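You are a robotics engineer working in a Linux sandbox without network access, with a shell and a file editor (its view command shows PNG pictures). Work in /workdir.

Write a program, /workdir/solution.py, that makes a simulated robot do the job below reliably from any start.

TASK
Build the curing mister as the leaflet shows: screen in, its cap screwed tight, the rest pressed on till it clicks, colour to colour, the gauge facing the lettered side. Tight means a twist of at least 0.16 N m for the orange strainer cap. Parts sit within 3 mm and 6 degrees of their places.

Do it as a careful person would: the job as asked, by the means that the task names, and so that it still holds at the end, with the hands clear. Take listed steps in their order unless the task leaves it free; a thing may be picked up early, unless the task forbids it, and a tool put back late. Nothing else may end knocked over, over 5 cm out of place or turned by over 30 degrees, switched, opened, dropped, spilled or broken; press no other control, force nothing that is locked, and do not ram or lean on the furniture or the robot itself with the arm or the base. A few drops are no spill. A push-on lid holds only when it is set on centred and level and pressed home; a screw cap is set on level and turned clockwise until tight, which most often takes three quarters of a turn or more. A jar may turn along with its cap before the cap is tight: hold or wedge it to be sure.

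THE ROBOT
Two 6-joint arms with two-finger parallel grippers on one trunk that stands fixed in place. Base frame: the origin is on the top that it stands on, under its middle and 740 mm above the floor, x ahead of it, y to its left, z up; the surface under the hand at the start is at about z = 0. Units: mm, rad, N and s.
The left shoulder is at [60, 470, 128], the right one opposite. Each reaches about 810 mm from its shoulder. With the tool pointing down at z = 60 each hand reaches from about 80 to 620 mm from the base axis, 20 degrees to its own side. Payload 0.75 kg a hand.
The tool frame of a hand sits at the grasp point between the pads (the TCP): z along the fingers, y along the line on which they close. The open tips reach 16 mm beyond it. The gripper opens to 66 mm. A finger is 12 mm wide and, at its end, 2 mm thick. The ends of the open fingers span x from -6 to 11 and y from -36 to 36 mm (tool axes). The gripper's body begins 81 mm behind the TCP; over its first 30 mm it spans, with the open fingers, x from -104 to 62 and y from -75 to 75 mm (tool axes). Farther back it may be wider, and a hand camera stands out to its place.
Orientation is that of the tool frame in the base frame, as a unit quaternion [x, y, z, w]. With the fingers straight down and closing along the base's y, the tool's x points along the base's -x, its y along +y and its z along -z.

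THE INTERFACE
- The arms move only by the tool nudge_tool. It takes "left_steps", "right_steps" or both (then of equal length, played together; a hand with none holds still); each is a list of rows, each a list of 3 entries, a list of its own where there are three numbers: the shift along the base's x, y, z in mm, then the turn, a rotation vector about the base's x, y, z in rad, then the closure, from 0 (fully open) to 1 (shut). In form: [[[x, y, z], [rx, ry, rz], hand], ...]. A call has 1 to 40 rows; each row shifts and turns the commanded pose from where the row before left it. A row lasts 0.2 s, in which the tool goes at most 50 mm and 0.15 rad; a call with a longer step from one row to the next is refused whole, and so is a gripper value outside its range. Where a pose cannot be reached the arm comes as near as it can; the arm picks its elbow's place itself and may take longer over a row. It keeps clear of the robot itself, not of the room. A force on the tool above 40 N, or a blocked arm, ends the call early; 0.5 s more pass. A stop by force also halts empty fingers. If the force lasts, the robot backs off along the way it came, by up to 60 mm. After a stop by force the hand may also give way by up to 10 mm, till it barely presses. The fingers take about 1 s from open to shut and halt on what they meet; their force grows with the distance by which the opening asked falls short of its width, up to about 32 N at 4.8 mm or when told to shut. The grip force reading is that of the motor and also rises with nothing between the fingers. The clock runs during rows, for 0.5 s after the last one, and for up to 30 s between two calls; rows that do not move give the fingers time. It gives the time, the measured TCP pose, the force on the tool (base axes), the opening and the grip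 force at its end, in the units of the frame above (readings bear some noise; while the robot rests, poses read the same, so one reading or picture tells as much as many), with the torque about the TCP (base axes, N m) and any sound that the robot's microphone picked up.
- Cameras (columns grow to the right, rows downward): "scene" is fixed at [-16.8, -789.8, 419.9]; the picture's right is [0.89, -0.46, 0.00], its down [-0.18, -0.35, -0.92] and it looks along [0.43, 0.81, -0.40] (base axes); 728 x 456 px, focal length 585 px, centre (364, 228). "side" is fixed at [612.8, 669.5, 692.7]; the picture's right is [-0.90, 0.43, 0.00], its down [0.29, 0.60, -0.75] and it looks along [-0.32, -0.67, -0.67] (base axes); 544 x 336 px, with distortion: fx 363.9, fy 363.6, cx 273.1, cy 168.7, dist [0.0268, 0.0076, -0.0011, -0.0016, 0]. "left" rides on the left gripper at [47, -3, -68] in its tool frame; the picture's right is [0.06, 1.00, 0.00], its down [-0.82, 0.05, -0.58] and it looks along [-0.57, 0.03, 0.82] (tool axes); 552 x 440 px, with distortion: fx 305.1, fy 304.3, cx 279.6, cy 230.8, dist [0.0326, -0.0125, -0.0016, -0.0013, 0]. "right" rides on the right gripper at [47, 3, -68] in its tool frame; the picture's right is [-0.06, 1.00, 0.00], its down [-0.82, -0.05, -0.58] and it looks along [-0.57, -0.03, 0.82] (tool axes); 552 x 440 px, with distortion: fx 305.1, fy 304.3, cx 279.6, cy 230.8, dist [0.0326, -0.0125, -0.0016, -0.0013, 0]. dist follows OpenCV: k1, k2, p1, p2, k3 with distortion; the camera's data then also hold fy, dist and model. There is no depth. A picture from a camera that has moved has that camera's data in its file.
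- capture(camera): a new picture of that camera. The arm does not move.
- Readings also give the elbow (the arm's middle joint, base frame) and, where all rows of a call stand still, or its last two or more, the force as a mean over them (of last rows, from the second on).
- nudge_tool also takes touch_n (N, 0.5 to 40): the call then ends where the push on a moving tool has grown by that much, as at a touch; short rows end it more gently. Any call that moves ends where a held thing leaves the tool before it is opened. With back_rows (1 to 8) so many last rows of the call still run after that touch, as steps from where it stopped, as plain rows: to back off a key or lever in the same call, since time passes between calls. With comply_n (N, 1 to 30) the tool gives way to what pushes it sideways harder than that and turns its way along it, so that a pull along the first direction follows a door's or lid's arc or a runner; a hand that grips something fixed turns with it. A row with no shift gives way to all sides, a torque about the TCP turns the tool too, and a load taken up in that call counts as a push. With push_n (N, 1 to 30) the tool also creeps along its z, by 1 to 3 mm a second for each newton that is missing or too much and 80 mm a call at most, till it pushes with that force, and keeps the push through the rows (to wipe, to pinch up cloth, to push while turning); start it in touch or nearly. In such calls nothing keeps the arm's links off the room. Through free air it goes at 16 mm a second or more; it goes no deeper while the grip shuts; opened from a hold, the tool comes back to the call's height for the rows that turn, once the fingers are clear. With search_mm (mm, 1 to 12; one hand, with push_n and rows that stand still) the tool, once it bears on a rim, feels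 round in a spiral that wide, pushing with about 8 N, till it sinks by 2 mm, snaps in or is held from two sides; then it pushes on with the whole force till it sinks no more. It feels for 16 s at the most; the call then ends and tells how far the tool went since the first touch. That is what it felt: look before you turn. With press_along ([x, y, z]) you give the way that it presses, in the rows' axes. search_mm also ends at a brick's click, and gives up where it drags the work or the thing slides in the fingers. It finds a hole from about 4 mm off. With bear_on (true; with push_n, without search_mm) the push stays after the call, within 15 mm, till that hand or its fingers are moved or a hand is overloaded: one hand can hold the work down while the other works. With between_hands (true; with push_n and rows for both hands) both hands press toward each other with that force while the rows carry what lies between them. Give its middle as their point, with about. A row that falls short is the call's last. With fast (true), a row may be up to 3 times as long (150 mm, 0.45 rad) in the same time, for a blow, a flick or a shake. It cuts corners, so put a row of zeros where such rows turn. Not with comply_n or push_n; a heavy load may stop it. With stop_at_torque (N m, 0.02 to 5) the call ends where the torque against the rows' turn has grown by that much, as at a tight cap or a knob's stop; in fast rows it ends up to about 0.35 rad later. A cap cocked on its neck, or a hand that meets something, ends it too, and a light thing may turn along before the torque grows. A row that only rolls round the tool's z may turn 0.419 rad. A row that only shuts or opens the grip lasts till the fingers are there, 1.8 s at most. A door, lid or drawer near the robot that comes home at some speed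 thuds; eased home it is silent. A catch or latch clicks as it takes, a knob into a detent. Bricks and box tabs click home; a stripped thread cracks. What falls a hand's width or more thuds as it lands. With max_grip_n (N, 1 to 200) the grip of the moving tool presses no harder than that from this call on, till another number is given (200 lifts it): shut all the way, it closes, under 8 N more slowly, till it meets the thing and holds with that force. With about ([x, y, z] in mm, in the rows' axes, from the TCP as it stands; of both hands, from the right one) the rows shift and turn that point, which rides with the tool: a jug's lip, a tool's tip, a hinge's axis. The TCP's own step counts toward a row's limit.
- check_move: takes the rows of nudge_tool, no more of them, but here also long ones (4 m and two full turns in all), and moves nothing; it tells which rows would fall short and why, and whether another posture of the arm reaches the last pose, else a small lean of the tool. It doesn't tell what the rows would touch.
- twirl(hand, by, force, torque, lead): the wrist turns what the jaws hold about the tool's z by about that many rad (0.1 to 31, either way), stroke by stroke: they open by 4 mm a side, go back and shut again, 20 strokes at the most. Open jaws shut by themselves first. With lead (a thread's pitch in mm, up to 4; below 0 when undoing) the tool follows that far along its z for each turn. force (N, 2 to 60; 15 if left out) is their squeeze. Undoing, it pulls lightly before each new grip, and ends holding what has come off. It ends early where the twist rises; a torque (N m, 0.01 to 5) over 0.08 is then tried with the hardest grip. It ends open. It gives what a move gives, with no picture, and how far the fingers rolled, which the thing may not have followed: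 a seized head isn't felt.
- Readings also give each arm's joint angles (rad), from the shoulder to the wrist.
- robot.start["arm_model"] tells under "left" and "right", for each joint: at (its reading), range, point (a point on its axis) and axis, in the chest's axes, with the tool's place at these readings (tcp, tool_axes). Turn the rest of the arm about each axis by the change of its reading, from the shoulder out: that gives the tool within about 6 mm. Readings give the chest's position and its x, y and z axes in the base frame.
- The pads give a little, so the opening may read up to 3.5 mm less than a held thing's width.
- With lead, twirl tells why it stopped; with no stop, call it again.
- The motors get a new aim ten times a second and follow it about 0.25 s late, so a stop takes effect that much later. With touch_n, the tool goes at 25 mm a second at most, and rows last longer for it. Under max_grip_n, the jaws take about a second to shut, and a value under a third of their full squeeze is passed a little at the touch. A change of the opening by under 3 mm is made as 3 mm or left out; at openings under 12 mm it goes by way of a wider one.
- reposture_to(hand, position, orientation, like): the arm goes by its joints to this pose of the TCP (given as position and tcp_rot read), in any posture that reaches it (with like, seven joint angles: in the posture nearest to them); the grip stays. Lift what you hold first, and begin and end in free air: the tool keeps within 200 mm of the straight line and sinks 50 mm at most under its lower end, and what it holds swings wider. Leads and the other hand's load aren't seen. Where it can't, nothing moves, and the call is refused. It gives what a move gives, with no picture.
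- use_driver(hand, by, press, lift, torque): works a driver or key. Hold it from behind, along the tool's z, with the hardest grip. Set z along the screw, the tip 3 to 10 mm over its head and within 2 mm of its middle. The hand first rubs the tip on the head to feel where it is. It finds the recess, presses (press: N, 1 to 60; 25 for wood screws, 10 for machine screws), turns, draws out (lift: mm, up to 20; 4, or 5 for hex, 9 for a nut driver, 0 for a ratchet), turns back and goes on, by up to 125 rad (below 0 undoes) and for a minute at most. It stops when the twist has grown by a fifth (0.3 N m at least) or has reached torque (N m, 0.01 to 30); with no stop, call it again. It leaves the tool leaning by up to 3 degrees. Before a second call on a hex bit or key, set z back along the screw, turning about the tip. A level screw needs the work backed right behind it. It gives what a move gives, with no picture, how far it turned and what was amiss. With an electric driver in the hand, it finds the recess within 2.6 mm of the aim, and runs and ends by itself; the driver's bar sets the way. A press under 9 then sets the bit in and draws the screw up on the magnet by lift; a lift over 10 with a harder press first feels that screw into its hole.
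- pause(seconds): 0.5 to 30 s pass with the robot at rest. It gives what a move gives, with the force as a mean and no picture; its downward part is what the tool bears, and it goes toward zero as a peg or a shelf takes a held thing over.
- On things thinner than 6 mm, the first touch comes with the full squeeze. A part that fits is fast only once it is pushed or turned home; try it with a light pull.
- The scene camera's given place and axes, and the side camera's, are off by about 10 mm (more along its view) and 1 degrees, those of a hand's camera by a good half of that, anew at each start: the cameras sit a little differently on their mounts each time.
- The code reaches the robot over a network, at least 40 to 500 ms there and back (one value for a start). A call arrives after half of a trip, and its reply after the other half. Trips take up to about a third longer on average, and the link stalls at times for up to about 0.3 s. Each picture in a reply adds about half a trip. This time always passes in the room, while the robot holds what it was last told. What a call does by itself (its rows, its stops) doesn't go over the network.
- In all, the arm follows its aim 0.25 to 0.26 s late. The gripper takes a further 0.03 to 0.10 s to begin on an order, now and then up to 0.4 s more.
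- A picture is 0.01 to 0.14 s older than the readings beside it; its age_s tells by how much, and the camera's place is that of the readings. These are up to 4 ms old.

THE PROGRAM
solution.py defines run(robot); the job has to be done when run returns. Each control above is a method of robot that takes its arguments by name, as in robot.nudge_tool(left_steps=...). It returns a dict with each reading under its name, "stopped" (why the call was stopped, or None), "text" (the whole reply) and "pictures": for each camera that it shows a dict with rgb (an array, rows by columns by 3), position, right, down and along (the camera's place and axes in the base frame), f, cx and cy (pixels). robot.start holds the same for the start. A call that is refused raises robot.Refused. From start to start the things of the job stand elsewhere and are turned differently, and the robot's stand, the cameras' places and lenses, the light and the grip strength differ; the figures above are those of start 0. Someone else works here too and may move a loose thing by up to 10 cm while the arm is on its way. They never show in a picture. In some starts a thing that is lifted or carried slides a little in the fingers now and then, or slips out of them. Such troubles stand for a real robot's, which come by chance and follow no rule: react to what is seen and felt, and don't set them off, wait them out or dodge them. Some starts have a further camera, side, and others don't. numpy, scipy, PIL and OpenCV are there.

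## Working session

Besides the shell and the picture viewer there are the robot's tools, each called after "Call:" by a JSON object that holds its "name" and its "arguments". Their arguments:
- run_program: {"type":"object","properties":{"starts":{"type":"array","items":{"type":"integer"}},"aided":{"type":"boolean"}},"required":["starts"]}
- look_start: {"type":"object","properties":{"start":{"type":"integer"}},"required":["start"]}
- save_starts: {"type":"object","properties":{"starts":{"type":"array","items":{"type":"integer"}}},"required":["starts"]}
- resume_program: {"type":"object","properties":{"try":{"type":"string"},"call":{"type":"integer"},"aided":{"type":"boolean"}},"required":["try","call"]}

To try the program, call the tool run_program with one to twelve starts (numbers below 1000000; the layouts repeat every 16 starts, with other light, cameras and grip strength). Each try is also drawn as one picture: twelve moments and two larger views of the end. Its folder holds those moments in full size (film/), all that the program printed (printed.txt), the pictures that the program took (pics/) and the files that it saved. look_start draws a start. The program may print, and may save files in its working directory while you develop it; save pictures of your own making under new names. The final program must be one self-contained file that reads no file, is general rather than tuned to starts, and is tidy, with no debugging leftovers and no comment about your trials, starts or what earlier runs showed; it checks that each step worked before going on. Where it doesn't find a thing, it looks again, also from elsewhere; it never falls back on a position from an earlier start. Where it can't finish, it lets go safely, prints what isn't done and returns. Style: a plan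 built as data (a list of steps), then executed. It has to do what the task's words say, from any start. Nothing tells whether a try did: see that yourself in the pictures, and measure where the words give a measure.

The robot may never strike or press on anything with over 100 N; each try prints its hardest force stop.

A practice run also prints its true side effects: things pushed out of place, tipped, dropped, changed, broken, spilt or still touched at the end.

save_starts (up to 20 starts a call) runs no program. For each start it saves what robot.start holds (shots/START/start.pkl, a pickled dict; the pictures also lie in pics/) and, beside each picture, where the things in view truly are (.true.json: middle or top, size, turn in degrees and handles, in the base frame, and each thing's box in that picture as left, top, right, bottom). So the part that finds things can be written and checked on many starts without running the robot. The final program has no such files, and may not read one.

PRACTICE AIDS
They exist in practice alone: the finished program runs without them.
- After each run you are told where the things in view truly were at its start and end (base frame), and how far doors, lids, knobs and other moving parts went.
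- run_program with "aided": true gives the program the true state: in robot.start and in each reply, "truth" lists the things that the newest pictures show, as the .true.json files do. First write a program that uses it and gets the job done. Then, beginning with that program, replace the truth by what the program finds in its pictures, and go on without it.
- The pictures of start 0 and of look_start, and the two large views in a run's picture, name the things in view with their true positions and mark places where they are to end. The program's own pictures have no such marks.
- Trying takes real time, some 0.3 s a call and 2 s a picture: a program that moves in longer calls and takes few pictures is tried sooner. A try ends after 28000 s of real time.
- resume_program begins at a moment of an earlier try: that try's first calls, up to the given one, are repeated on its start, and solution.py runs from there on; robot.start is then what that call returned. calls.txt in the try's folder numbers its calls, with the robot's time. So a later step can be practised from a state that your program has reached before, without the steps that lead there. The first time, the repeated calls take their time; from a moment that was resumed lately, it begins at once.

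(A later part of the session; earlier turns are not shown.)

```bash
cd /workdir && cat src/60_planning.py src/90_plan.py
```

```text
# ---------------------------------------------------------------- planning

LEANS = np.array([0, 12, 24, 34, 44, 54, 64, 78, 95, 112, 126, 140]) * DEG
BACK_OFF, LIFT, FINGER_PLAY = 38.0, 32.0, 7.0
RELAY_COST, NEVER = 3.0, 1e6


class Setback(Exception):
    """Something did not go as planned."""


@dataclass
class Leg:
    """One pick and place: the tool's pose in the part's frame, and where the part goes (None: to its seat)."""
    arm: Arm
    grip: np.ndarray
    radius: float
    spot: np.ndarray
    cost: float


def opening(radius):
    return min(OPEN_WIDTH, 2 * (radius + FINGER_PLAY))


def grips_of(part):
    """Rows of radius and lean, and the tool's poses in the part's frame; leaning forward puts the camera below."""
    rows, tools = [], []
    for height, radius, spin in part.grips:
        body = gripper_spheres(2 * radius)[1]
        for lean in np.unique(np.r_[LEANS, -LEANS]):
            tool = shift(z=height) @ turn(Z, spin * DEG) @ turn(Y, np.pi - lean) @ shift(*-PAD)
            if clearance(cylinders(part.shape, inv(tool)), body[None, :, :3], body[:, 3])[0] > 2:
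                rows.append((radius, lean))
                tools.append(tool)
    return np.array(rows), np.array(tools)


def spun(part, poses, count=24):
    """Each pose, or stack of poses, turned about the part's axis in all ways that make no difference."""
    if not part.round:
        return poses[..., None, :, :]
    level = np.arctan2(poses[..., 2, 1], poses[..., 2, 0]) * (abs(poses[..., 2, 2]) < 0.8)
    return poses[..., None, :, :] @ turn(Z, level[..., None] + np.arange(count) * 2 * np.pi / count)


def posture_cost(joints):
    """Grows as the elbow nears its stretch and the wrist its ends."""
    near_end = np.maximum(0.15 - np.minimum(joints - JOINT_LOW, JOINT_HIGH - joints), 0) / 0.15
    cost = (np.maximum(0.95 - joints[..., 2], 0) / 0.2) ** 2 + (near_end[..., 3:] ** 2).sum(-1) + 0.1 * joints[..., 3] ** 2
    return np.where(within_limits(joints), cost, NEVER)


class Planner:
    """Chooses paths, viewpoints and grips that keep clear of the room."""

    def __init__(self, room, arms):
        self.room, self.arms = room, arms

    def clearance(self, arm, joints, width, but=None, enough=20.0, loaded=False):
        """Distance of hand and forearm from all things; the fingertips may come close to the floor."""
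        spheres = np.vstack(gripper_spheres(width) + ((shape_spheres(arm.held.shape, arm.grasp),) if loaded else ()))
        elbow, wrist, _ = links(arm.side, joints)
        forearm = np.linspace(elbow[:, :3, 3], wrist[:, :3, 3], 6, axis=1)[:, 2:]
        centres = np.concatenate([apply(arm.tool_at(joints), spheres[:, :3]), forearm], 1)
        radii = np.r_[spheres[:, 3], [42] * 4]
        return np.minimum(clearance(self.room.floors(), centres, radii, enough) + 3.5,
                          clearance(self.room.things(but), centres, radii, enough))

    def path(self, arm, goal, width):
        """Joint readings that lead to the goal's, closer together where there is little room."""
        def line(start, end):
            count = int(max(norm(between(arm.tool_at(start), arm.tool_at(end))[:3]) / 14, abs(end - start).max() / 0.05)) + 2
            joints = np.linspace(start, end, count)
            return joints, self.clearance(arm, joints, width, enough=60.0, loaded=arm.held is not None)

        def slack(joints, room):
            tools = arm.tool_at(joints)[:, :3, 3]
            needs = [spare - 2 + 0.2 * norm(tools - arm.tool_at(end)[:3, 3]) for end, spare in zip(ends, spares)]
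            return (room - np.minimum(np.minimum(*needs), 28)).min()

        def ways_out(end):
            tool = arm.tool_at(end)
            found = [arm.joints_for(shift(z=up) @ tool @ shift(z=-back))
                     for up, back in ((50, 0), (0, 60), (50, 50), (110, 0), (30, 130), (110, 70), (180, 40))]
            found += [end + [0, -up, fold, 0, 0, 0] for up, fold in ((0.15, 0.1), (0.35, 0.25), (0.6, 0.5))]
            return [end] + [joints for joints in found if within_limits(joints, -0.03)]

        ends = arm.joints, goal
        spares = [min(line(end, end)[1][0], 15) for end in ends]
        routes = [np.array([ends[0], first, second, goal]) for first in ways_out(ends[0]) for second in ways_out(goal)]
        routes.sort(key=lambda route: norm(np.diff(route, axis=0) * [2, 2, 1.5, 0.5, 0.7, 0.3]).sum())
        lines, best = {}, (-np.inf, None)
        for route in routes:
            pieces = []
            for index in (0, 2, 1):
                key = route[index:index + 2].tobytes()
                if key not in lines:
                    joints, room = line(*route[index:index + 2])
                    lines[key] = slack(joints, room), joints, room
                pieces.insert(index, lines[key])
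                if lines[key][0] <= best[0]:
                    break
            else:
                best = min(piece[0] for piece in pieces), pieces
            if best[0] >= 0:
                break
        if best[0] < -12:
            raise Setback("no clear way")
        path = []
        for _, joints, room in best[1]:
            lengths = norm(np.diff(arm.tool_at(joints)[:, :3, 3], axis=0)) / np.clip(0.7 * room[1:], 8, 40)
            rows = np.r_[0, np.cumsum(np.maximum(lengths, abs(np.diff(joints, axis=0)).max(1) / 0.12))]
            shares = np.interp(np.linspace(0, rows[-1], int(rows[-1] + 1.99))[1:], rows, np.linspace(0, 1, len(rows)))
            path += [joints[0] + (joints[-1] - joints[0]) * share for share in shares]
        return path or [goal]

    def viewpoint(self, arm, target, distance, elevation, earlier=(), but=None):
        """Joint readings from which the camera sees the target, from another side than in the earlier views."""
        count = 4000
        rise, away = np.minimum(elevation + RANDOM.normal(0, 12, count), 88), distance * RANDOM.uniform(0.95, 1.9, count) ** 1.3
        bearing, roll = RANDOM.uniform(-np.pi, np.pi, (2, count))
        cameras = (shift(*target) @ turn(Z, bearing) @ turn(Y, (90 + rise) * DEG) @ turn(Z, roll)
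                   @ turn(X, -8 * DEG))
        ways = rotate(cameras, np.array([[0, -np.sin(8 * DEG), np.cos(8 * DEG)]]))[:, 0]
        cameras[:, :3, 3] -= ways * away[:, None]
        joints = arm.joints_for(cameras @ inv(arm.mount))
        costs = (posture_cost(joints) + 0.7 * norm((joints - arm.joints) * [1, 1, 1, 0.7, 0.7, 0.6])
                 + ((rise - elevation) / 14) ** 2 + 5 * (away / distance - 1))
        for view in earlier:
            costs += 3 * np.exp(-(norm(ways - unit(target - view.camera[:3, 3])) / 0.6) ** 2)
        best = np.argsort(costs)[:250]
        room = self.clearance(arm, joints[best], OPEN_WIDTH, enough=30.0, loaded=arm.held is not None)
        sight = target - ways[best, None] * np.linspace(30, distance, 16)[:, None]
        hidden = clearance(self.room.things(but), sight, np.zeros(16), 12.0) < 12
        costs = costs[best] + 3 * hidden + (30 - room) / 5 + NEVER * (room < 18)
        if costs.min() >= NEVER:
            raise Setback("no place to look from")
        return joints[best[costs.argmin()]]

    def grip_costs(self, arm, part, tools, radius, rise, needed=1.5):
        """Cost of holding the part with each tool pose, coming in along the fingers and rising with it."""
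        flat, costs = tools.reshape(-1, 4, 4), np.full(tools[..., 0, 0].size, NEVER)
        rows = np.nonzero((flat[:, 2, 2] < -0.35) & (abs(flat[:, 2, 1]) < 0.25))[0]
        costs[rows], least = 0, np.full(len(costs), 15.0)
        for up, back, width in ((0, 0, opening(radius)), (0, BACK_OFF, opening(radius)), (rise, 0, 2 * radius)):
            joints = arm.joints_for(shift(z=up) @ flat[rows] @ shift(z=-back))
            costs[rows] = np.maximum(costs[rows], posture_cost(joints))
            joints, rows = joints[costs[rows] < NEVER], rows[costs[rows] < NEVER]
            if len(rows):
                least[rows] = np.minimum(least[rows], self.clearance(arm, joints, width, part, 15.0))
                rows = rows[least[rows] > needed]
        costs += np.where(least > needed, (5 / np.maximum(least, 1.5)) ** 2, NEVER) + (flat[:, 2, 1] / 0.15) ** 2
        return costs.reshape(tools.shape[:-2])

    def cost_table(self, part, poses, rise):
        """Costs by pose, arm and grip, and spin, for a stack of spun poses."""
        rows, grips = grips_of(part)
        costs = np.zeros((len(poses), len(self.arms), len(grips), poses.shape[1]))
        for index, arm in enumerate(self.arms):
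            for radius in np.unique(rows[:, 0]):
                same = rows[:, 0] == radius
                costs[:, index, same] = self.grip_costs(arm, part, poses[:, None] @ grips[same, None], radius, rise)
        return costs.reshape(len(poses), -1, poses.shape[1])

    def free_spots(self, part, count=36):
        """Places on the table to set the part down, spread out around the block."""
        room, reach = self.room, part.length / 2
        points = np.c_[RANDOM.uniform([100, -350], [520, 400], (1500, 2)), np.zeros(1500)]
        points[:, 2] = room.ground(points)
        spare = distances(np.array(room.things(part)), points + [0, 0, 10]).min(1) - reach
        points = points[room.in_work_area(points) & (spare > 25) & (abs(room.beyond_board(points)) > reach + 12)]
        spots = []
        for point in sorted(points, key=lambda point: abs(point[1]) + RANDOM.uniform(0, 100)):
            if len(spots) < count and all(norm(point - spot) > 35 + 0.12 * abs(point[1]) for spot in spots):
                spots.append(point)
        return np.array(spots).reshape(-1, 3)

    def placements(self, part):
        """Stacks of spun poses in which the part can be set down, with what each costs."""
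        spots = self.free_spots(part)
        places = shift(*spots.T)[:, None] @ turn(Z, np.arange(8) * 45 * DEG + RANDOM.uniform(0, 1, (len(spots), 1)))
        standing = spun(part, places[:, 0], 12) if part.round else places.reshape(-1, 1, 4, 4)
        stacks = [(standing, (part.length / part.grips[0][1] / 6) ** 2)]
        if part.round:
            lying = (places @ turn(Y, part.lying) @ shift(z=-part.length / 2)).reshape(-1, 4, 4)
            stacks.append((spun(part, shift(z=-self.room.gap(part, lying)) @ lying, 2), 0.7))
        return stacks

    def route(self, part):
        """The first leg of the cheapest way to the seat, by up to two stops on the table."""
        rows, grips = grips_of(part)
        poses = spun(part, np.array([part.pose] + [turned_over(part, part.pose)] * part.reversible))
        picks = self.cost_table(part, poses, LIFT)
        first = picks.min((0, 2))
        last = self.cost_table(part, spun(part, self.room.seat(part)[None]), part.entry + LIFT).min((0, 2))
        last += np.tile((rows[:, 1] / (42 * DEG)) ** 2 * (1 + part.seat[2] / 100) + 0.4 * (rows[:, 1] < 0), len(self.arms))
        onward, stops = last.copy(), [None] * len(last)
        if (first + last).min() > first.min() + last.min() + RELAY_COST or (first + last).min() >= NEVER:
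            stacks = self.placements(part)
            tables = [self.cost_table(part, stack, LIFT) for stack, _ in stacks]
            holds, spins = np.vstack([table.min(2) for table in tables]), np.vstack([table.argmin(2) for table in tables])
            places = [(spun_poses, cost) for stack, cost in stacks for spun_poses in stack]
            for _ in range(2):
                by_place = holds + ((holds + onward).min(1) + [cost for _, cost in places] + RELAY_COST)[:, None]
                for grip in np.nonzero(by_place.min(0) < onward)[0]:
                    place = by_place[:, grip].argmin()
                    onward[grip], stops[grip] = by_place[place, grip], places[place][0][spins[place, grip]]
        best = (first + onward).argmin()
        if first[best] + onward[best] >= NEVER:
            raise Setback("no grip leads to the seat")
        part.pose = poses[np.unravel_index(picks[:, best].argmin(), picks[:, best].shape)]
        return Leg(self.arms[best // len(grips)], grips[best % len(grips)], rows[best % len(grips), 0], stops[best],
                   first[best] + onward[best])

    def best_spin(self, arm, radius, pose, rise):
        """The pose turned about the held part's axis in the way that suits the arm best."""
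        poses = spun(arm.held, pose, 48)
        costs = self.grip_costs(arm, arm.held, poses @ inv(arm.grasp), radius, rise)
        if costs.min() >= NEVER:
            raise Setback("the grip does not suit the place")
        return poses[costs.argmin()]

    def stroke(self, part):
        """The arm and the tool poses, in the seat's frame, for the best clockwise stroke about the seat's axis."""
        (rows, grips), spins = grips_of(part), turn(Z, -np.arange(72) * 5 * DEG)
        costs = self.cost_table(part, (self.room.seat(part) @ spins)[None], 8.0)[0]
        best = 0, None, None
        for index, row in enumerate(np.tile(costs, 2)):
            ease = np.exp(-(rows[index % len(grips), 1] / (30 * DEG)) ** 2)
            for first in range(72):
                run = np.cumprod(row[first:first + 37] < 3.5).sum()
                value = ease * (1 / (1 + row[first:first + run])).sum()
                if run > 4 and value > best[0]:
                    best = value, self.arms[index // len(grips)], np.roll(spins, -first, 0)[:run] @ grips[index % len(grips)]
        if not best[0]:
            raise Setback("no room to turn it")
        return best[1:]
# ---------------------------------------------------------------- the plan

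@dataclass
class Step:
    action: str
    part: str = None
    after: str = None


RISERS = ("green", "yellow", "red")
PLAN = [[Step("get_ready")],
        [Step("survey")],
        [Step("drop_in", "screen")],
        [Step("screw_on", "strainer cap", after="screen")],
        [Step("press_on", colour + " riser") for colour in RISERS],
        [Step("press_on", colour + " nozzle", after=colour + " riser") for colour in RISERS],
        [Step("press_on", "gauge")],
        [Step("press_on", colour + " knob") for colour in RISERS],
        [Step("press_on", "hose tail"), Step("press_on", "drain cap")]]


def attempt(builder, step, troubles):
    """Tries a step once; returns what went wrong, or None."""
    parts = builder.room.parts
    if step.after and not parts[step.after].fitted:
        return f"the {step.after} has to come first"
    try:
        getattr(builder, step.action)(*[parts[step.part]] if step.part else [])
    except troubles as trouble:
        for _ in range(3):
            try:
                builder.recover()
                break
            except troubles:
                continue
        return str(trouble)


def run(robot):
    builder, troubles, undone = Builder(robot), (Setback, robot.Refused, ValueError), []
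    for stage in PLAN:
        for _ in range(4):
            results = [(step, attempt(builder, step, troubles)) for step in stage]
            stage = [step for step, trouble in results if trouble]
        undone += [f"{step.part or step.action}: {trouble}" for step, trouble in results if trouble]
        if builder.room.board is None and undone:
            undone.append("all later steps")
            break
    attempt(builder, Step("finish"), troubles)
    for line in undone:
        print("not done:", line)
```

```bash
cd /workdir && cat src/70_watching.py src/50_arm.py
```

```text
# ---------------------------------------------------------------- getting about and looking

class Watcher:
    """Moves the arms through the room, one at a time, and keeps the room's model up to date."""

    def __init__(self, robot):
        self.calibration = Calibration()
        self.room = Room(self.calibration)
        self.arms = [Arm(robot, hand, self.calibration) for hand in SIDES]
        self.planner = Planner(self.room, self.arms)
        self.active, self.rejected, self.last_seen, self.block_in_doubt = None, [], {}, False

    @staticmethod
    def rest_joints(arm):
        return arm.joints_for(shift(270, -440 * arm.side, 290) @ turn(Y, np.pi))

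    def park(self):
        if self.active:
            self.travel(self.active, self.rest_joints(self.active))
            self.active = None

    def use(self, arm):
        if arm is not self.active:
            self.park()
            self.active = arm

    def travel(self, arm, joints, width=None):
        """Goes to the joint readings by a clear way, after parking the other arm; the fingers may open on the way."""
        self.use(arm)
        if width is not None and width < arm.width:
            arm.set_width(width)
        path = self.planner.path(arm, joints, arm.width)
        if not arm.follow(path):
            arm.straight(shift(z=30) @ arm.tool)
            raise Setback("the arm was stopped on its way")
        if width is not None and width > arm.width + 3:
            arm.set_width(width)

    def nearest_arm(self, point):
        return min(self.arms, key=lambda arm: norm(point - shoulder(arm.side)) - 60 * (arm is self.active))

    def look_at(self, arm, point, distance, elevation, earlier=(), but=None):
        self.use(arm)
        self.travel(arm, self.planner.viewpoint(arm, point, distance, elevation, earlier, but), None if arm.held else OPEN_WIDTH)
        return arm.look()

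    def get_ready(self):
        """Parks the arms and finds out how the cameras sit on the hands."""
        for arm in self.arms:
            arm.follow([self.rest_joints(arm)], free=False)
        for arm in self.arms:
            arm.take_aim()
            for angle in np.array([0, 50, -50, 100]) * DEG:
                arm.follow([self.rest_joints(arm) + [0, 0, 0, 0, 0, angle]])
                views, widths = [], []
                for width in (28, OPEN_WIDTH):
                    arm.set_width(width)
                    views.append(arm.look())
                    widths.append(arm.width)
                mount = fit_mount(views, widths, arm.given_mount)
                if mount is not None:
                    arm.mount = mount
                    break
            else:
                raise Setback("the fingers do not show in the pictures")

    def others_than_block(self, arm, view):
        held = [(arm.held.shape, view.tool @ arm.grasp)] if arm.held else []
        return held + [(part.shape, part.pose) for part in self.room.loose() if self.room.beyond_block(part.middle()) < 80]

    def take_in(self, arm, view, fit):
        """Calibrates on a fit of the block, if it is a good one."""
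        good = fit.support > 0.5 and fit.count > 50 and self.calibration.observe(arm.hand, view.reading, view.tool, fit)
        arm.place_view(view)
        return good

    def block_in_place(self, arm, view, extra=()):
        fit = fit_edges(self.room.assembly, self.room.block, [view], stiffness((8, 8, 8, 3, 3, 3)),
                        self.others_than_block(arm, view) + list(extra), (12, 8, 5, 3, 2, 2))
        return self.take_in(arm, view, fit)

    def find_block(self, arm, count, anew=True):
        """Looks at the block from several sides. anew: it may be anywhere; else only this arm's calibration is in doubt."""
        room, views, good = self.room, [], 0
        middle = room.block[:3, 3] if room.block[2, 3] else np.array([380, 40, BLOCK_TOP])
        for attempt in range(count + 5):
            target = room.block[:3, 3] if good else middle + RANDOM.normal(size=3) * [20, 40, 0] * min(attempt, 3)
            views.append(self.look_at(arm, target, 230 if good else 330, 52 if good else 62, views))
            if good and self.block_in_place(arm, views[-1]):
                good += 1
            else:
                fit = search_block(room.assembly, views[-1], self.others_than_block(arm, views[-1]))
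                if fit.support > 0.55 and fit.count > 100:
                    if anew or attempt > count:
                        self.calibration.restart_block(fit.pose)
                        good = 0
                    good += self.take_in(arm, views[-1], fit)
            if good >= count:
                return views
        raise Setback("the block is not to be seen")

    def sweep(self, arm, places):
        return [self.look_at(arm, np.array([x, 40 - arm.side * y, 15.0]), 270, 62) for x, y in places]

    def note(self, found):
        for part, (_, pose) in found.items():
            part.pose, part.confirmed = pose, False

    def admits(self, part, points, centre=None, radius=np.inf):
        """Where a part may be: in the work area, near the centre, and not where a close look has ruled it out."""
        allowed = self.room.in_work_area(points) & (norm(points[:, :2] - (0 if centre is None else centre[:2])) < radius)
        for other, place in self.rejected:
            allowed &= (other is not part) | (norm(points - place) > 15)
        return allowed

    def survey(self):
        """Calibrates both arms on the block, then finds the board and all loose parts."""
        room, views = self.room, []
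        for arm in self.arms:
            views += self.find_block(arm, 4 if room.board is None else 2, anew=not views)[:2]
            views += self.sweep(arm, ((470, 210), (500, 400), (320, 430), (170, 330), (300, 260), (170, 130)))
        for view in views:
            self.arms[view.hand == "right"].place_view(view)
        if room.board is None:
            room.board = search_board(views, room.block, room.assembly).pose
        for on_block in (False, True):
            missing = [part for part in room.parts.values() if not (part.fitted or part.held) and (part.pose is None or not on_block)]
            for part in missing:
                part.pose = None
            self.note(locate(room, missing, views, self.admits, on_block, 4 if len(missing) < 4 else 1))
        self.rejected = [(part, place) for part, place in self.rejected if part.pose is not None]

    def search_near(self, part, centre):
        """Looks for a part that has moved or fallen."""
        arm, views = self.nearest_arm(centre), []
        for _ in range(2):
            views.append(self.look_at(arm, centre * [1, 1, 0] + [0, 0, 15], 270, 65, views))
        for on_block in (False, True):
            if part.pose is None:
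                self.note(locate(self.room, [part], views, lambda part, points: self.admits(part, points, centre, 220), on_block, 3))

    def inspect(self, part):
        """Makes sure from close by what the part is and how it rests."""
        room, centre, views = self.room, part.middle(), []
        arm = self.nearest_arm(centre)
        for elevation in (55, 42):
            views.append(self.look_at(arm, centre, 125 + 0.6 * part.length, elevation, views, part))
        rivals = [other for other in room.parts.values() if not (other.fitted or other.confirmed or other is part)
                  and (other.pose is None or set(other.colours) & set(part.colours) and norm(other.middle() - centre) > 70)]
        part.pose = None
        found = locate(room, [part] + rivals, views, lambda other, points: norm(points - centre) < (60 if other is part else 20),
                       room.beyond_block(centre) < 30)
        found = {other: match for other, match in found.items() if match[0] > (0.45 if other is part else 0.6)}
        self.note(found)
        for other in found:
            other.confirmed = True
        if part not in found:
            self.rejected.append((part, centre))
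            self.last_seen[part] = centre

    def find(self, part):
        """Sees to it that the part's pose is known for sure."""
        surveys = 0
        for _ in range(8):
            if part.pose is not None and part.confirmed:
                return
            if part.pose is not None:
                self.inspect(part)
            elif part in self.last_seen:
                self.search_near(part, self.last_seen.pop(part))
            elif surveys < 2:
                surveys += 1
                self.survey()
        if part.pose is None or not part.confirmed:
            raise Setback("it is not to be found")
# ---------------------------------------------------------------- one arm

OPEN_WIDTH = 66.0
JOINT_STIFFNESS = np.array([125.0, 220, 400, 30, 37, 20])


class Lag:
    """A Kalman filter per joint for how far it trails its aim: an offset, and friction against its way."""

    def __init__(self, side):
        self.side, self.ways = side, np.zeros(6)
        self.state = np.tile([0.0, 1.0], (6, 1))
        self.covariance = np.tile(np.diag([0.3 * DEG, 0.15]) ** 2, (6, 1, 1))

    def usual(self, joints):
        """The usual sag and friction of the joints; the shoulder's grow with the reach."""
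        reach = norm(links(self.side, joints)[1][:2, 3] - shoulder(self.side)[:2])
        return (np.array([0, 0.6 - 0.004 * reach, 0, 0, -0.2, 0]) * DEG,
                np.array([0.15, 0.25 + 0.0019 * reach, 0.3, 0.1, 0.15, 0.1]) * DEG)

    def expected(self, joints, ways):
        sag, friction = self.usual(joints)
        return sag + self.state[:, 0] + self.state[:, 1] * friction * ways

    def learn(self, aim, joints, travel, slid):
        """Takes in where the joints that slid came to rest."""
        self.covariance[:, 0, 0] += (0.05 * DEG) ** 2 + (0.006 * norm(travel)) ** 2
        self.covariance[:, 1, 1] += (0.1 * norm(travel)) ** 2 * (self.covariance[:, 1, 1] < 0.02)
        surprise = aim - joints - self.expected(joints, self.ways)
        terms = np.c_[np.ones(6), self.usual(joints)[1] * self.ways] * (slid | (surprise * self.ways > 0))[:, None]
        spread = np.einsum("jab,jb->ja", self.covariance, terms)
        gain = spread / ((spread * terms).sum(1, keepdims=True) + (0.15 * DEG) ** 2)
        self.state += gain * surprise[:, None]
        self.covariance -= gain[:, :, None] * spread[:, None]


class Arm:
    """Moves one arm by its joints, making up for their friction, and takes its camera's pictures."""

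    def __init__(self, robot, hand, calibration):
        self.robot, self.hand, self.side, self.calibration = robot, hand, SIDES[hand], calibration
        self.reply, self.heard, self.lag = robot.start, "", Lag(self.side)
        self.aim, self.closure = self.joints, 1 - self.width / OPEN_WIDTH
        self.mount = self.given_mount = inv(self.reading) @ View(robot.start["pictures"][hand]).reported
        self.held = self.grasp = self.radius = None

    @property
    def reading(self):
        return frame(Rotation.from_quat(self.reply[self.hand + "_tcp_rot"]).as_matrix(), self.reply[self.hand + "_position"])

    @property
    def joints(self):
        return inverse(self.side, self.reading)

    @property
    def tool(self):
        return self.calibration.true_tool(self.hand, self.reading)

    @property
    def width(self):
        return self.reply[self.hand + "_width"]

    @property
    def clicked(self):
        return "snap" in self.heard or "click" in self.heard

    def joints_for(self, tool):
        return self.calibration.joints_for(self.hand, tool)

    def tool_at(self, joints):
        return self.calibration.tool_at(self.hand, joints)

    def take_aim(self):
        """Commands the pose that the arm is in, so that the aim is known."""
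        self.aim = self.joints
        self.reply = self.robot.reposture_to(
            hand=self.hand, position=self.reply[self.hand + "_position"], orientation=self.reply[self.hand + "_tcp_rot"],
            like=self.reply[self.hand + "_joint angles"])

    def send(self, aims, **options):
        """Plays joint aims as rows, split where they are too long; False if the motion was cut short."""
        rows, pose = [], forward(self.side, self.aim)
        for aim in aims:
            rates = np.c_[jacobian(self.side, self.aim) @ (aim - self.aim), jacobian(self.side, aim) @ (aim - self.aim)]
            count = int(max(norm(rates[:3].T).max() / 42, norm(rates[3:].T).max() / 0.125, abs(aim - self.aim).max() / 0.14)) + 1
            for target in forward(self.side, np.linspace(self.aim, aim, count + 1)[1:]):
                step, pose = between(pose, target), target
                pieces = int(max(norm(step[:3]) / 49, norm(step[3:]) / 0.148)) + 1
                rows += [[(step[:3] / pieces).tolist(), (step[3:] / pieces).tolist(), float(np.clip(self.closure, 0, 1))]] * pieces
            self.aim = aim
        for first in range(0, len(rows), 40):
            self.reply = self.robot.nudge_tool(**{self.hand + "_steps": rows[first:first + 40]}, **options)
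            self.heard += str(self.reply.get("heard") or "")
            if self.reply["stopped"]:
                self.aim, self.lag.ways = self.joints, np.zeros(6)
                return False
        return True

    def follow(self, path, free=True, **options):
        """Goes through the joint readings given, leading each joint by its lag; free: nothing will be touched."""
        start, ways, aims = self.joints, self.lag.ways, []
        turned_at, idle = start, (abs(np.array(path) - start) < 0.03 * DEG).all(0)
        for here, there in zip([start, *path], path):
            before, ways = ways, np.where(abs(there - here) > 0.03 * DEG, np.sign(there - here), ways)
            turned_at = np.where(ways != before, here, turned_at)
            if (ways != before)[:3].any() and abs(there - here).max() > 0.01:
                aims.append(here + self.lag.expected(here, ways))
            aims.append(there + self.lag.expected(there, ways))
        if not self.send(np.where(idle, self.aim, aims + aims[-1:]), **options):
            return False
        self.lag.ways = ways
        if free:
            self.lag.learn(self.aim, self.joints, self.joints - start, (self.joints - turned_at) * ways > 0.15 * DEG)
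        return True

    def relax(self):
        """Takes the aim back to where the arm is, so that it no longer presses."""
        self.lag.ways = np.zeros(6)
        for _ in range(2):
            self.send([self.joints + self.lag.expected(self.joints, 0)] * 2)

    def straight(self, target, step=8.0, **options):
        start = self.tool
        way = between(start, target)
        count = int(max(norm(way[:3]) / step, norm(way[3:]) / 0.08)) + 1
        return self.follow([self.joints_for(moved(start, way * share)) for share in np.arange(1, count + 1) / count], **options)

    def jacobian_at(self, point):
        """Motion of a point that rides with the tool, and the tool's turn, per turn of each joint."""
        rates = jacobian(self.side, self.joints)
        rates[:3] += np.cross(rates[3:].T, point - self.tool[:3, 3]).T
        return rates

    def fine_step(self, target, point):
        """Joint steps for a small, exact move of a point of the tool; the wrist stands in for big joints that would stick."""
        wanted = self.joints_for(target) - self.joints
        used = (wanted * self.lag.ways > 0.12 * DEG) | (abs(wanted) > np.array([0.3, 0.35, 0.4, -1, -1, -1]) * DEG)
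        rates = self.jacobian_at(point) / np.array([0.15, 0.15, 1.0, DEG, DEG, DEG])[:, None]
        step = np.zeros(6)
        step[used] = np.linalg.lstsq(rates[:, used], rates @ wanted, rcond=None)[0]
        return step

    def settle(self, target, point, sideways, upward, tries=6, free=True):
        """Steers until the point, given where it is to be, is there within the tolerances (mm)."""
        in_tool = apply(inv(target), point)
        for _ in range(tries):
            miss = point - apply(self.tool, in_tool)
            if norm(miss[:2]) < sideways and abs(miss[2]) < upward and norm(between(self.tool, target)[3:]) < 1.5 * DEG:
                return True
            self.follow([self.joints + self.fine_step(target, point - miss)], free or miss[2] > 0)
        return False

    def wiggle_to(self, target, point, radius):
        """Goes slowly to a pose close by, while the wrist leads a point of the tool round in small circles."""
        angles = np.linspace(0, 6 * np.pi, 19)[1:]
        circles = np.c_[np.cos(angles), np.sin(angles)] * radius * np.minimum(angles, angles[-1] - angles).clip(0, 2)[:, None] / 2
        path = np.linspace(self.joints, self.joints + self.fine_step(target, point), 19)[1:]
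        path[:, 3:5] += circles @ np.linalg.pinv(self.jacobian_at(point)[:2, 3:5], 0.2).T
        return self.follow(list(path), free=False)

    def wind_up(self, point, force):
        """How far beyond their places the joints must aim for a point of the tool to press down with a force."""
        return -force * self.jacobian_at(point)[2] / 1000 / JOINT_STIFFNESS

    def twist(self, point):
        """The torque on the tool about the upright axis through a point, in N m and anticlockwise."""
        lever = (self.tool[:3, 3] - point) / 1000
        return (self.reply[self.hand + "_torque"] + np.cross(lever, self.reply[self.hand + "_contact_force"]))[2]

    def set_width(self, width, **options):
        self.closure = 1 - width / OPEN_WIDTH
        self.send([self.aim], **options)

    def look(self):
        reply = self.robot.capture(camera=self.hand)
        view, self.heard = View(reply["pictures"][self.hand]), self.heard + str(reply.get("heard") or "")
        view.hand, view.reading = self.hand, view.reported @ inv(self.given_mount)
        view.blockers = finger_scene(inv(self.mount), self.width)
        self.place_view(view)
        return view

    def place_view(self, view):
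        view.tool = self.calibration.true_tool(self.hand, view.reading)
        view.camera = view.tool @ self.mount
```

```bash
cd /workdir && cat src/38_room.py src/40_search.py src/25_parts.py
```

```text
# ---------------------------------------------------------------- the room, as obstacles

def solid(pose, half, radius=0.0):
    """A box with these half sizes, widened in x and y by a radius; without width that is a cylinder."""
    return np.r_[inv(pose)[:3].ravel(), half, radius]


def frame_along(axis, position):
    across = unit(np.cross([0.3, 0.5, 0.81], axis))
    return frame(np.c_[across, np.cross(axis, across), axis], position)


def cylinders(shape, pose):
    """Solids that enclose the shape's cones."""
    return [solid(pose @ frame_along(piece[3:6], piece[:3] + piece[3:6] * piece[6] / 2), (0, 0, piece[6] / 2), piece[7:9].max())
            for piece in shape.cones]


def distances(solids, points):
    """Signed distance from each point to each solid."""
    solids = solids.astype(np.float32)
    x, y, z = (abs(points.astype(np.float32) @ solids[:, 4 * i:4 * i + 3].T + solids[:, 4 * i + 3]) - solids[:, 12 + i]
               for i in range(3))
    across = np.hypot(np.maximum(x, 0), np.maximum(y, 0)) + np.minimum(np.maximum(x, y), 0) - solids[:, 15]
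    return np.hypot(np.maximum(across, 0), np.maximum(z, 0)) + np.minimum(np.maximum(across, z), 0)


def clearance(solids, centres, radii, enough=30.0):
    """For each set of spheres, its distance from the solids, counted up to `enough`."""
    solids, least = np.array(solids), np.full(len(centres), enough)
    for group in np.array_split(np.arange(len(radii)), -(-len(radii) // 8)):
        points = centres[:, group]
        middle = points.mean(1)
        extent = (norm(points - middle[:, None]) + radii[group]).max(1)
        near = distances(solids, middle) < (extent + least)[:, None]
        for index in np.nonzero(near.any(0))[0]:
            rows = near[:, index]
            gaps = distances(solids[index:index + 1], points[rows].reshape(-1, 3)).reshape(-1, len(group)) - radii[group]
            least[rows] = np.minimum(least[rows], gaps.min(1))
    return least


def gripper_spheres(width):
    """Rows of centre and radius in the tool frame: the fingers, and the rest with some margin."""
    fingers, rest = [], [(53, 0, -82, 15), (38, 0, -97, 15), (20, 0, -85, 17), (-20, 0, -85, 17), (-7, 0, -120, 40),
                         (-7, 0, -155, 42), (0, 0, -195, 44), (0, 0, -225, 42), (-50, 0, -122, 21)]
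    for side in (-1, 1):
        for back in (1.2, 5, 10, 17, 26, 37, 50):
            radius = min(10, 1 + 0.22 * back)
            fingers += [(x, side * (width / 2 + PAD_SLOPE * back + radius), FINGER_TIP - back, radius)
                        for x in np.linspace(-2.5 - 0.365 * back + 0.7 * radius, 7.4 + 0.22 * back - 0.7 * radius, 3)]
        rest += [(x, side * (width / 2 + 18), -62, 16) for x in (-13, 12)] + [(-97, side * 10, -122, 21), (-75, side * 10, -110, 21)]
        rest += [(x, side * y, -85, 19) for x in (-8, 8) for y in (14, 39, 64)]
    return np.array(fingers), np.array(rest, float)


def shape_spheres(shape, pose):
    """Spheres that roughly fill the shape."""
    rows = []
    for piece in shape.cones:
        radius, length = piece[7:9].max(), piece[6]
        inset = min(0.6 * radius, length / 2)
        for height in np.linspace(inset, length - inset, int((length - 2 * inset) / radius + 1.9)) if length > 5 else ():
            rows.append([*apply(pose, piece[:3] + piece[3:6] * height), radius])
    return np.array(rows)


class Room:
    """What is known of the things on the table."""

    def __init__(self, calibration):
        self.calibration, self.parts = calibration, make_parts()
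        self.board, self.assembly = None, block_shape()

    @property
    def block(self):
        return self.calibration.block

    def seat(self, part, block=None):
        return (self.block if block is None else block) @ shift(*part.seat)

    def set_fitted(self, part, fitted):
        part.fitted, part.pose = fitted, None
        self.assembly = block_shape([other for other in self.parts.values() if other.fitted])

    def loose(self, but=None):
        return [part for part in self.parts.values() if part.pose is not None and part is not but]

    def scene(self, near, but=None):
        """The things that can hide what is at a point."""
        return [(self.assembly, self.block)] * bool(norm(self.block[:3, 3] - near) < 300) + [
            (part.shape, part.pose) for part in self.loose(but) if norm(part.middle() - near) < 60 + part.length]

    def floors(self):
        board = [] if self.board is None else [solid(self.board @ shift(z=-BOARD_TOP), (*BOARD_HALF, BOARD_TOP))]
        return [solid(shift(z=-50), (3000, 3000, 50))] + board

    def things(self, but=None):
        """The robot's fixed parts and all that has been found, with room for what has not."""
        found = [solid(shift(z=50), (0, 0, 55), 55), solid(shift(-20, 20, 400), (0, 0, 400), 65)]
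        for side in SIDES.values():
            foot = shift(*shoulder(side)[:2])
            found += [solid(foot, (0, 0, 22), 108), solid(foot, (0, 0, 330), 75)]
        if self.board is None:
            return found + [solid(shift(450), (350, 600, 140)), solid(shift(700), (130, 400, 310))]
        leaflet = self.board @ shift(180, 0, -BOARD_TOP) @ turn(Y, 30 * DEG) @ shift(40, 0, 150)
        found += [solid(leaflet, (43, 218, 165)), solid(self.board @ shift(450), (70, 2000, 2000)),
                  solid(self.block @ shift(z=-13), (*BLOCK_HALF, 13))]
        unseen = [part.length for part in self.parts.values() if part.pose is None and not (part.fitted or part.held)]
        found += [solid(self.board @ shift(*peg), (0, 0, max(unseen + [12])), 5 + 6 * bool(unseen)) for peg in PEGS]
        return found + cylinders(self.assembly, self.block) + [
            piece for part in self.loose(but) for piece in cylinders(part.shape, part.pose)]

    def beyond_board(self, points):
        """How far the points are outside the board's outline; negative inside."""
        return (abs(apply(inv(self.board), points)[..., :2]) - BOARD_HALF).max(-1)

    def beyond_block(self, points):
        return (abs(apply(inv(self.block), points)[..., :2]) - BLOCK_HALF).max(-1)

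    def ground(self, points):
        return np.where(self.beyond_block(points) < 0, BLOCK_TOP, BOARD_TOP * (self.beyond_board(points) < 0))

    def gap(self, part, poses):
        """How far the part hovers over what it would rest on."""
        cones = part.shape.cones
        ends = apply(poses, np.vstack([cones[:, :3] + cones[:, 3:6] * cones[:, 6:7] * share for share in (0, 0.5, 1)]))
        radii = np.r_[cones[:, 7], cones[:, 7:9].mean(1), cones[:, 8]]
        slants = np.tile(norm(rotate(poses, cones[:, 3:6])[..., :2]), 3)
        return (ends[..., 2] - radii * slants - self.ground(ends)).min(-1)

    def in_work_area(self, points):
        """True around the board, off the robot's feet and the leaflet."""
        x, y = np.moveaxis(apply(inv(self.board), points)[..., :2], -1, 0)
        feet = np.minimum(*[norm(points[..., :2] - shoulder(side)[:2]) for side in SIDES.values()])
        return ((self.beyond_board(points) < 190) & (feet > 105) & (norm(points[..., :2]) > 50)
                & ~((x > 182) & (abs(y) < 212)))
# ---------------------------------------------------------------- finding things in pictures

def resting_poses(part, states):
    """Poses from rows of: middle x, y, z, heading, tilt, roll."""
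    x, y, z, yaw, tilt, roll = states.T
    return shift(x, y, z) @ turn(Z, yaw) @ turn(Y, tilt) @ turn(Z, roll) @ shift(z=-part.length / 2)


def level_poses(states):
    return shift(*states.T[:3]) @ turn(Z, states[:, 3])


def colour_patches(view, cells, material, smallest, largest):
    """Pixel lists of the connected patches of a material's colour whose area (mm^2) is plausible."""
    evidence = EVIDENCE[cells, MATERIALS.index(material)]
    mask = cv2.morphologyEx((evidence > 0.3).astype(np.uint8), cv2.MORPH_OPEN, np.ones((3, 3), np.uint8))
    count, labels, stats, centres = cv2.connectedComponentsWithStats(mask)
    falls = -rotate(view.camera, view.rays(centres))[:, 2]
    areas = stats[:, cv2.CC_STAT_AREA] * ((view.camera[2, 3] - 25) / np.maximum(falls, 0.01) / view.focal[0]) ** 2
    return [np.argwhere(labels[top:top + height, left:left + width] == label)[:, ::-1] + [left, top]
            for label, (left, top, width, height, _) in enumerate(stats)
            if label and falls[label] > 0.3 and smallest < areas[label] < largest]


def lay_over(view, patch, shape, material, poses):
    """The x and y shifts that put the material, or a piece of it, roughly onto the patch."""
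    points, _, _, materials = shape.skin
    pieces = shape.cones[shape.cones[:, 9] == MATERIALS.index(material)]
    centres = np.vstack([pieces[:, :3] + pieces[:, 3:6] * pieces[:, 6:7] / 2, points[materials == MATERIALS.index(material)].mean(0)])
    points = apply(poses, RANDOM.choice(centres, len(poses))[:, None])[:, 0]
    share = RANDOM.random((len(poses), 1)) ** 2
    rays = rotate(view.camera, view.rays(share * RANDOM.choice(patch, len(poses)) + (1 - share) * patch.mean(0)))
    eye = view.camera[:3, 3]
    return (eye + rays * ((points[:, 2] - eye[2]) / rays[:, 2])[:, None] - points)[:, :2]


def climb(states, score, jitter, apart, keep, least=3, tries=30):
    """Random local search; returns the best few states that differ by more than `apart`."""
    for spread in (1.0, 0.6, 0.35, 0.2, 0.0):
        scores, best = score(states), []
        while len(best) < keep and np.isfinite(scores).any():
            best.append(states[scores.argmax()])
            steps = states - best[-1]
            steps[:, 3:] = wrap(steps[:, 3:])
            scores[(abs(steps) < apart).all(1)] = -np.inf
        states = np.repeat(best, tries, axis=0)
        states = np.vstack([best, states + RANDOM.normal(size=states.shape) * jitter * spread])
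        keep = max(least, keep - 1)
    return np.array(best)


def search_block(shape, view, others):
    """The best fit of the block anywhere in the view."""
    seeds = []
    for patch in sorted(colour_patches(view, view.cells, "block", 1500, 1e5), key=len)[-3:]:
        states = np.c_[np.zeros((200, 2)), np.full(200, BLOCK_TOP), RANDOM.uniform(-np.pi, np.pi, 200)]
        states[:, :2] = lay_over(view, patch, shape, "block", level_poses(states))
        seeds.append(states)
    if not seeds:
        return Fit(np.eye(4), np.zeros((6, 6)), 0.0, 0)
    best = climb(np.vstack(seeds), lambda states: agreement(shape, level_poses(states), view)[1],
                 [14, 14, 0, 0.12], [25, 25, 1, 0.4], keep=7)
    guesses = [pose @ turn(Z, angle) for pose in level_poses(best)[:2] for angle in (0, np.pi)]
    return max((fit_edges(shape, guess, [view], stiffness((15, 15, 15, 4, 4, 4)), others, (12, 8, 5, 3, 2, 2))
                for guess in guesses), key=lambda fit: fit.support * np.sqrt(fit.count))


def search_board(views, block, assembly):
    """The fit of the board that lies under the block, with its pegs on the far side."""
    masked = [without(view, [(assembly, block)], 3) for view in views]
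    states = np.r_[block[:2, 3], BOARD_TOP, 0] + RANDOM.uniform(-1, 1, (150, 4)) * [120, 250, 0, 0.15]
    best = climb(states, lambda states: sum(agreement(BOARD, level_poses(states), *seen)[1] for seen in zip(views, masked)),
                 [25, 40, 0, 0.05], [20, 20, 1, 0.1], keep=3, least=1)
    return fit_edges(BOARD, level_poses(best)[0], views, stiffness((20, 20, 0.01, 0.001, 0.001, 3)), [(assembly, block)], (20, 12, 8, 5))


def without(view, scene, grow, cells=None):
    """The view's colour cells, less those that the scene explains."""
    mask = view.silhouette([(shape, inv(view.camera) @ pose) for shape, pose in scene], grow)
    return np.where(mask, UNSEEN, view.cells if cells is None else cells)


def halo(part, poses, view, cells):
    """Evidence for the part's colour just outside of it, which speaks for a larger thing."""
    points, normals, areas, materials = (values[::2] for values in part.shape.skin)
    poses = inv(view.camera) @ poses
    points, normals = apply(poses, points + 3.5 * normals), rotate(poses, normals)
    sideways = abs((points * normals).sum(-1)) < 0.3 * norm(points)
    evidence = EVIDENCE[view.cells_at(view.pixels(points), cells), materials]
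    return (2 * areas * sideways * np.maximum(evidence, 0)).sum(-1)


def search_part(room, part, views, masked, allowed, effort):
    """For each way of resting, the poses that match the colours best; `allowed` vets the middle's place."""
    def score(states):
        poses, total = resting_poses(part, states), np.zeros(len(states))
        for view, cells in zip(views, masked):
            shown = view.shows(view.pixels(apply(inv(view.camera), states[:, :3])), -20)
            if shown.any():
                total[shown] += agreement(part.shape, poses[shown], view, cells)[1] - halo(part, poses[shown], view, cells)
        return np.where(allowed(states[:, :3]), total - 0.1 * abs(total) * (room.gap(part, poses) / 4) ** 2, -1e9)

    def seeds(tilt, count):
        found = [np.zeros((0, 6))]
        for view, colour, patch in patches:
            states = np.c_[np.zeros((count, 2)), np.full(count, 20.0), RANDOM.uniform(-np.pi, np.pi, count),
                           np.full(count, tilt), RANDOM.choice([-90, 90], count) * DEG]
            for _ in range(2):
                states[:, :2] += lay_over(view, patch, part.shape, colour, resting_poses(part, states))
                states[:, 2] -= room.gap(part, resting_poses(part, states)) * RANDOM.choice([1, 1, 1, 0.5], count)
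            found.append(states[allowed(states[:, :3])])
        return np.vstack(found)

    def nearly_allowed(view, patch):
        ray, eye = rotate(view.camera, view.rays(patch.mean(0))), view.camera[:3, 3]
        return allowed(eye + ray * (20 - eye[2]) / ray[2] + RANDOM.normal(size=(30, 3)) * [part.length / 3, part.length / 3, 0]).any()

    patches = [(view, colour, patch) for view, cells in zip(views, masked) for colour in part.colours
               for patch in colour_patches(view, cells, colour, 40, 6000) if nearly_allowed(view, patch)]
    spin = 0 if part.round else 0.3
    stances = [(part.lying, 40, [4, 4, 2.5, 0.3, 0.1, 0], 6, 3), (0, 8 if part.round else 24, [4, 4, 2, spin, 0, 0], 3, 2)]
    stances += [(np.pi, 8, [4, 4, 2, 0, 0, 0], 2, 1)] * part.stands_on_head
    guesses = []
    for tilt, count, jitter, keep, least in stances:
        states, keep, least = seeds(tilt, count * effort), keep * effort, least * effort
        if tilt == 0 and len(states) and part.round:
            on_pegs = np.c_[apply(room.board, np.c_[PEGS, [part.length / 2] * len(PEGS)]), np.zeros((len(PEGS), 3))]
            states = np.vstack([states, on_pegs])
        if len(states):
            best = climb(states, score, jitter, [9, 9, 30, 0.9 if jitter[3] else 9, 0.7, 9 if part.round else 1], keep, least, 24)
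            guesses += list(zip(score(best), resting_poses(part, best)))
    top = max([value for value, _ in guesses], default=0)
    return [pose for value, pose in guesses if value > min(0.4 * top, top - 300)]


def turned_over(part, pose):
    return pose @ shift(z=part.length) @ turn(Y, np.pi)


def socket_shows(part, pose, views):
    """Positive where the end at the part's origin shows a dark bore, negative where it is plainly closed."""
    angles = np.linspace(0, 2 * np.pi, 24, endpoint=False)
    ring = np.c_[np.cos(angles), np.sin(angles), np.zeros(24)]
    circles, total = np.array([0.55 * part.bore * ring, (part.bore + part.grips[0][1]) / 2 * ring]), 0.0
    for view in views:
        seen = inv(view.camera) @ pose
        facing, pixels = unit(seen[:3, 3]) @ seen[:3, 2], view.pixels(apply(seen, circles))
        if facing > 0.3 and (view.cells_at(pixels) != UNSEEN).all():
            inside, around = np.log(np.median(view.sample(pixels).mean(2), axis=1) + 8)
            total += (facing - 0.2) * min(around - inside - 0.13, 0.2)
    return total


def resting_prior(part, pose):
    """How firmly a fit is tied to the pose in which the part rests."""
    if abs(pose[2, 2]) > 0.8:
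        return stiffness((5, 5, 2, 0.5, 0.5, 0.5 if part.round else 30))
    return stiffness((5, 5, 2, 0.5, 4, 20), turn(Z, heading(pose[:, 2])))


def judge(room, part, guess, views, masked, reaches=(8, 5, 3, 2)):
    """How well the guess fits, from 0 to 1, once it is refined in the views that show it best; and its new pose."""
    seen = np.array([agreement(part.shape, guess, *pair) for pair in zip(views, masked)])
    worth = seen[:, 0] / norm(np.array([view.camera[:3, 3] for view in views]) - guess[:3, 3]) ** 2
    chosen = [index for index in np.argsort(worth)[-3:] if worth[index] > 0.25 * worth.max()]
    fit = fit_edges(part.shape, guess, [views[index] for index in chosen], resting_prior(part, guess),
                    room.scene(guess[:3, 3], part), reaches, play=0.8 if len(chosen) > 1 else 0.01)
    area, colour = sum((np.array(agreement(part.shape, fit.pose, views[index], masked[index])) for index in chosen), np.zeros(2))
    return fit.support * min(1, fit.count / 40) * (0.7 + 0.3 * colour / max(area, 1)), fit.pose


def locate(room, parts, views, allowed, on_block=False, effort=1):
    """The merit and pose of those parts that are found in the views, at places that allowed(part, points) admits."""
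    def match(part):
        guesses = search_part(room, part, views, masked, lambda points: allowed(part, points), effort)
        return max([judge(room, part, guess, views, masked) for guess in guesses], key=lambda result: result[0], default=(0, None))

    known = [(Shape(room.assembly.cones) if on_block else room.assembly, room.block)]
    known += [(part.shape, part.pose) for part in room.loose() if part not in parts]
    masked = [without(view, known, 4) for view in views]
    matches, found = {part: match(part) for part in parts}, {}
    while matches:
        part = max(matches, key=lambda part: matches[part][0] + 0.002 * part.length)
        merit, pose = matches.pop(part)
        if merit > 0.4:
            if part.bore:
                pose = max((pose, turned_over(part, pose)), key=lambda way: socket_shows(part, way, views) + 0.01 * way[2, 2])
            found[part] = merit, pose
            masked = [without(view, [(part.shape, pose)], 4, cells) for view, cells in zip(views, masked)]
            for other, (_, place) in matches.items():
                if place is not None and distances(np.array(cylinders(part.shape, pose)), other.middle(place)[None]).min() < 12:
                    matches[other] = match(other)
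    return found


def find_in_hand(part, grasp, view, others):
    """The fit of a held part, looked for around the pose in the tool frame that it should have."""
    def slid(states):
        x, _, z, pitch = states.T
        return view.tool @ shift(x + PAD[0], 0, z + PAD[2]) @ turn(Y, pitch) @ shift(*-PAD) @ grasp

    prior = stiffness((4, 0.6, 4, 1.5, 8, 1.5 if part.round else 3), view.tool)
    fits = [fit_edges(part.shape, view.tool @ grasp, [view], prior, others, (14, 9, 5, 3, 2, 2))]
    if fits[0].support < 0.75:
        states = RANDOM.normal(size=(300, 4)) * [5, 0, 5, 0.3]
        best = climb(states, lambda states: agreement(part.shape, slid(states), view)[1] - halo(part, slid(states), view, None),
                     [2, 0, 2, 0.1], [4, 1, 4, 0.15], keep=4)
        fits += [fit_edges(part.shape, guess, [view], prior, others, (9, 5, 3, 2, 2)) for guess in slid(best)]
    return max(fits, key=lambda fit: fit.support * min(1, fit.count / 40) + 0.05 * (fit is fits[0]))
# ---------------------------------------------------------------- the board, the block and the parts

BOARD_TOP, BOARD_HALF = 12.0, np.array([165, 420])
PEGS = [(62, y) for y in (-365, -295, -225, 235, 320)]
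BLOCK_TOP, BLOCK_HALF, WASHER, SPIGOT_LENGTH = 37.0, np.array([150, 55]), 3.0, 10.5
WELL, WELL_TOP = (-116, 24), 22.0
SPIGOTS = {"gauge": (-46, 30, 4.9, "steel"), "drain cap": (-119, -36, 3.9, "black"), "hose tail": (-51, -31, 4.9, "blue"),
           "red riser": (14, 30, 4.9, "red"), "yellow riser": (67, 30, 4.9, "yellow"), "green riser": (120, 30, 4.9, "green"),
           "red knob": (14, -31, 3.9, "red"), "yellow knob": (67, -31, 3.9, "yellow"), "green knob": (120, -31, 3.9, "green")}


def slab(half, profile):
    return [(sx * (half[0] - inset), sy * (half[1] - inset), z) for sx in (-1, 1) for sy in (-1, 1) for inset, z in profile]


def block_shape(fitted=()):
    """The block and the parts on it. The origin is the middle of the top face; the lettered side faces -y."""
    cones = [cone("brass", 0, WELL_TOP, 16.4, at=WELL + (0,))]
    hulls = [("block", slab(BLOCK_HALF, ((2, 0), (0, -2), (0, -23.5), (1.5, -25))))]
    for x, y, radius, colour in SPIGOTS.values():
        cones.append(cone("brass", WASHER, WASHER + SPIGOT_LENGTH, radius, at=(x, y, 0)))
        if colour == "steel":
            hulls.append((colour, [(x + 12.4 * np.cos(a), y + 12.4 * np.sin(a), z)
                                   for a in np.arange(6) * 60 * DEG for z in (0, WASHER)]))
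        else:
            cones.append(cone(colour, 0, WASHER, 12.45, at=(x, y, 0)))
    for part in fitted:
        cones += list(part.shape.cones + np.r_[part.seat, np.zeros(7)])
    return Shape(cones, hulls, edge_step=2.2, face_step=7.0)


BOARD = Shape([cone("wood", 0, 12, 4.5, at=peg + (0,)) for peg in PEGS],
              [("wood", slab(BOARD_HALF, ((1, 0), (0, -1), (0, -BOARD_TOP))))], edge_step=4.0, face_step=18.0)


@dataclass(eq=False)
class Part:
    """seat: where its origin belongs on the block; entry: how far above that it first meets its spigot or well.

    grips: (height, radius, spin) of the places to hold it; lying: its tilt when it lies; bore: its socket's radius.
    """
    name: str
    shape: Shape
    colours: tuple
    length: float
    grips: tuple
    seat: tuple
    entry: float = SPIGOT_LENGTH
    lying: float = 90 * DEG
    bore: float = 0.0
    round: bool = True
    reversible: bool = False
    stands_on_head: bool = False
    confirmed: bool = False
    pose: np.ndarray = None
    held: bool = False
    fitted: bool = False

    def middle(self, pose=None):
        pose = self.pose if pose is None else pose
        return pose[..., :3, 3] + pose[..., :3, 2] * self.length / 2


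def make_parts():
    """All the parts by name, those that are hardest to mistake first."""
    def on_spigot(name, height=0.0):
        return SPIGOTS[name][:2] + (WASHER + height,)

    risers, knobs, nozzles = [], [], []
    for colour, length in (("red", 78), ("yellow", 103), ("green", 128)):
        riser = [cone(colour, 0, 17.5, 10.5), cone("white", 17.5, length - 14.5, 6.9),
                 cone("white", length - 14.5, length - 10, 8.6), cone("brass", length - 10, length, 3.9)]
        knob = [cone(colour, 0, 12.4, 9.6), cone(colour, 12.4, 15.4, 9.6, 14.4), cone(colour, 15.4, 25.8, 14.4),
                cone(colour, 25.8, 27, 14.4, 12.5)]
        nozzle = [cone(colour, 0, 18.8, 9.5), cone(colour, 18.8, 23, 9.5, 5), cone("brass", 23, 28, 3.8)]
        risers.append(Part(colour + " riser", Shape(riser, face_step=5.0), (colour,), length, ((11, 10.5, 0),),
                           on_spigot(colour + " riser"), lying=91.5 * DEG))
        knobs.append(Part(colour + " knob", Shape(knob), (colour,), 27, ((20.5, 14.4, 0),),
                          on_spigot(colour + " knob"), lying=93 * DEG, stands_on_head=True))
        nozzles.append(Part(colour + " nozzle", Shape(nozzle, face_step=3.5), (colour,), 28, ((11, 9.5, 0),),
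                            on_spigot(colour + " riser", length - 10), entry=10))
    dial = dict(at=(0, 0, 40), axis=(0, 1, 0))
    gauge = [cone("steel", 0, 17.8, 10.5), cone("steel", 17.8, 21, 4.1), cone("black", -8.9, 8.9, 20, **dial),
             cone("white", -9.1, -8.9, 17.5, **dial)]
    screen = [cone("white", 0, 4, 11.5), cone("mesh", 4, 38, 10.9), cone("white", 38, 42, 11.5)]
    others = [Part("strainer cap", Shape([cone("orange", 0, 39, 20.7), cone("orange", 39, 42, 20.7, 17.7)], face_step=6.0),
                   ("orange",), 42, ((30, 20.7, 0),), WELL + (8,), entry=WELL_TOP - 8, bore=17),
              Part("gauge", Shape(gauge, face_step=5.0), ("black", "steel"), 60, ((40, 20, 90), (40, 20, -90), (40, 8.9, 0), (40, 8.9, 180)),
                   on_spigot("gauge"), lying=92 * DEG, round=False),
              Part("hose tail", Shape([cone("blue", 0, 17.6, 10.5), cone("blue", 17.6, 46, 7.7, 6.5)]), ("blue",), 46,
                   ((11, 10.5, 0),), on_spigot("hose tail"), lying=97 * DEG),
              Part("screen", Shape(screen), ("white", "mesh"), 42, ((33, 11, 0),), WELL + (0,), entry=WELL_TOP, reversible=True),
              Part("drain cap", Shape([cone("black", 0, 19.2, 9.45), cone("black", 19.2, 20, 9.45, 8.2)], face_step=3.0),
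                   ("black",), 20, ((12, 9.45, 0),), on_spigot("drain cap"), bore=4.3)]
    return {part.name: part for part in risers + knobs + nozzles + others}
```

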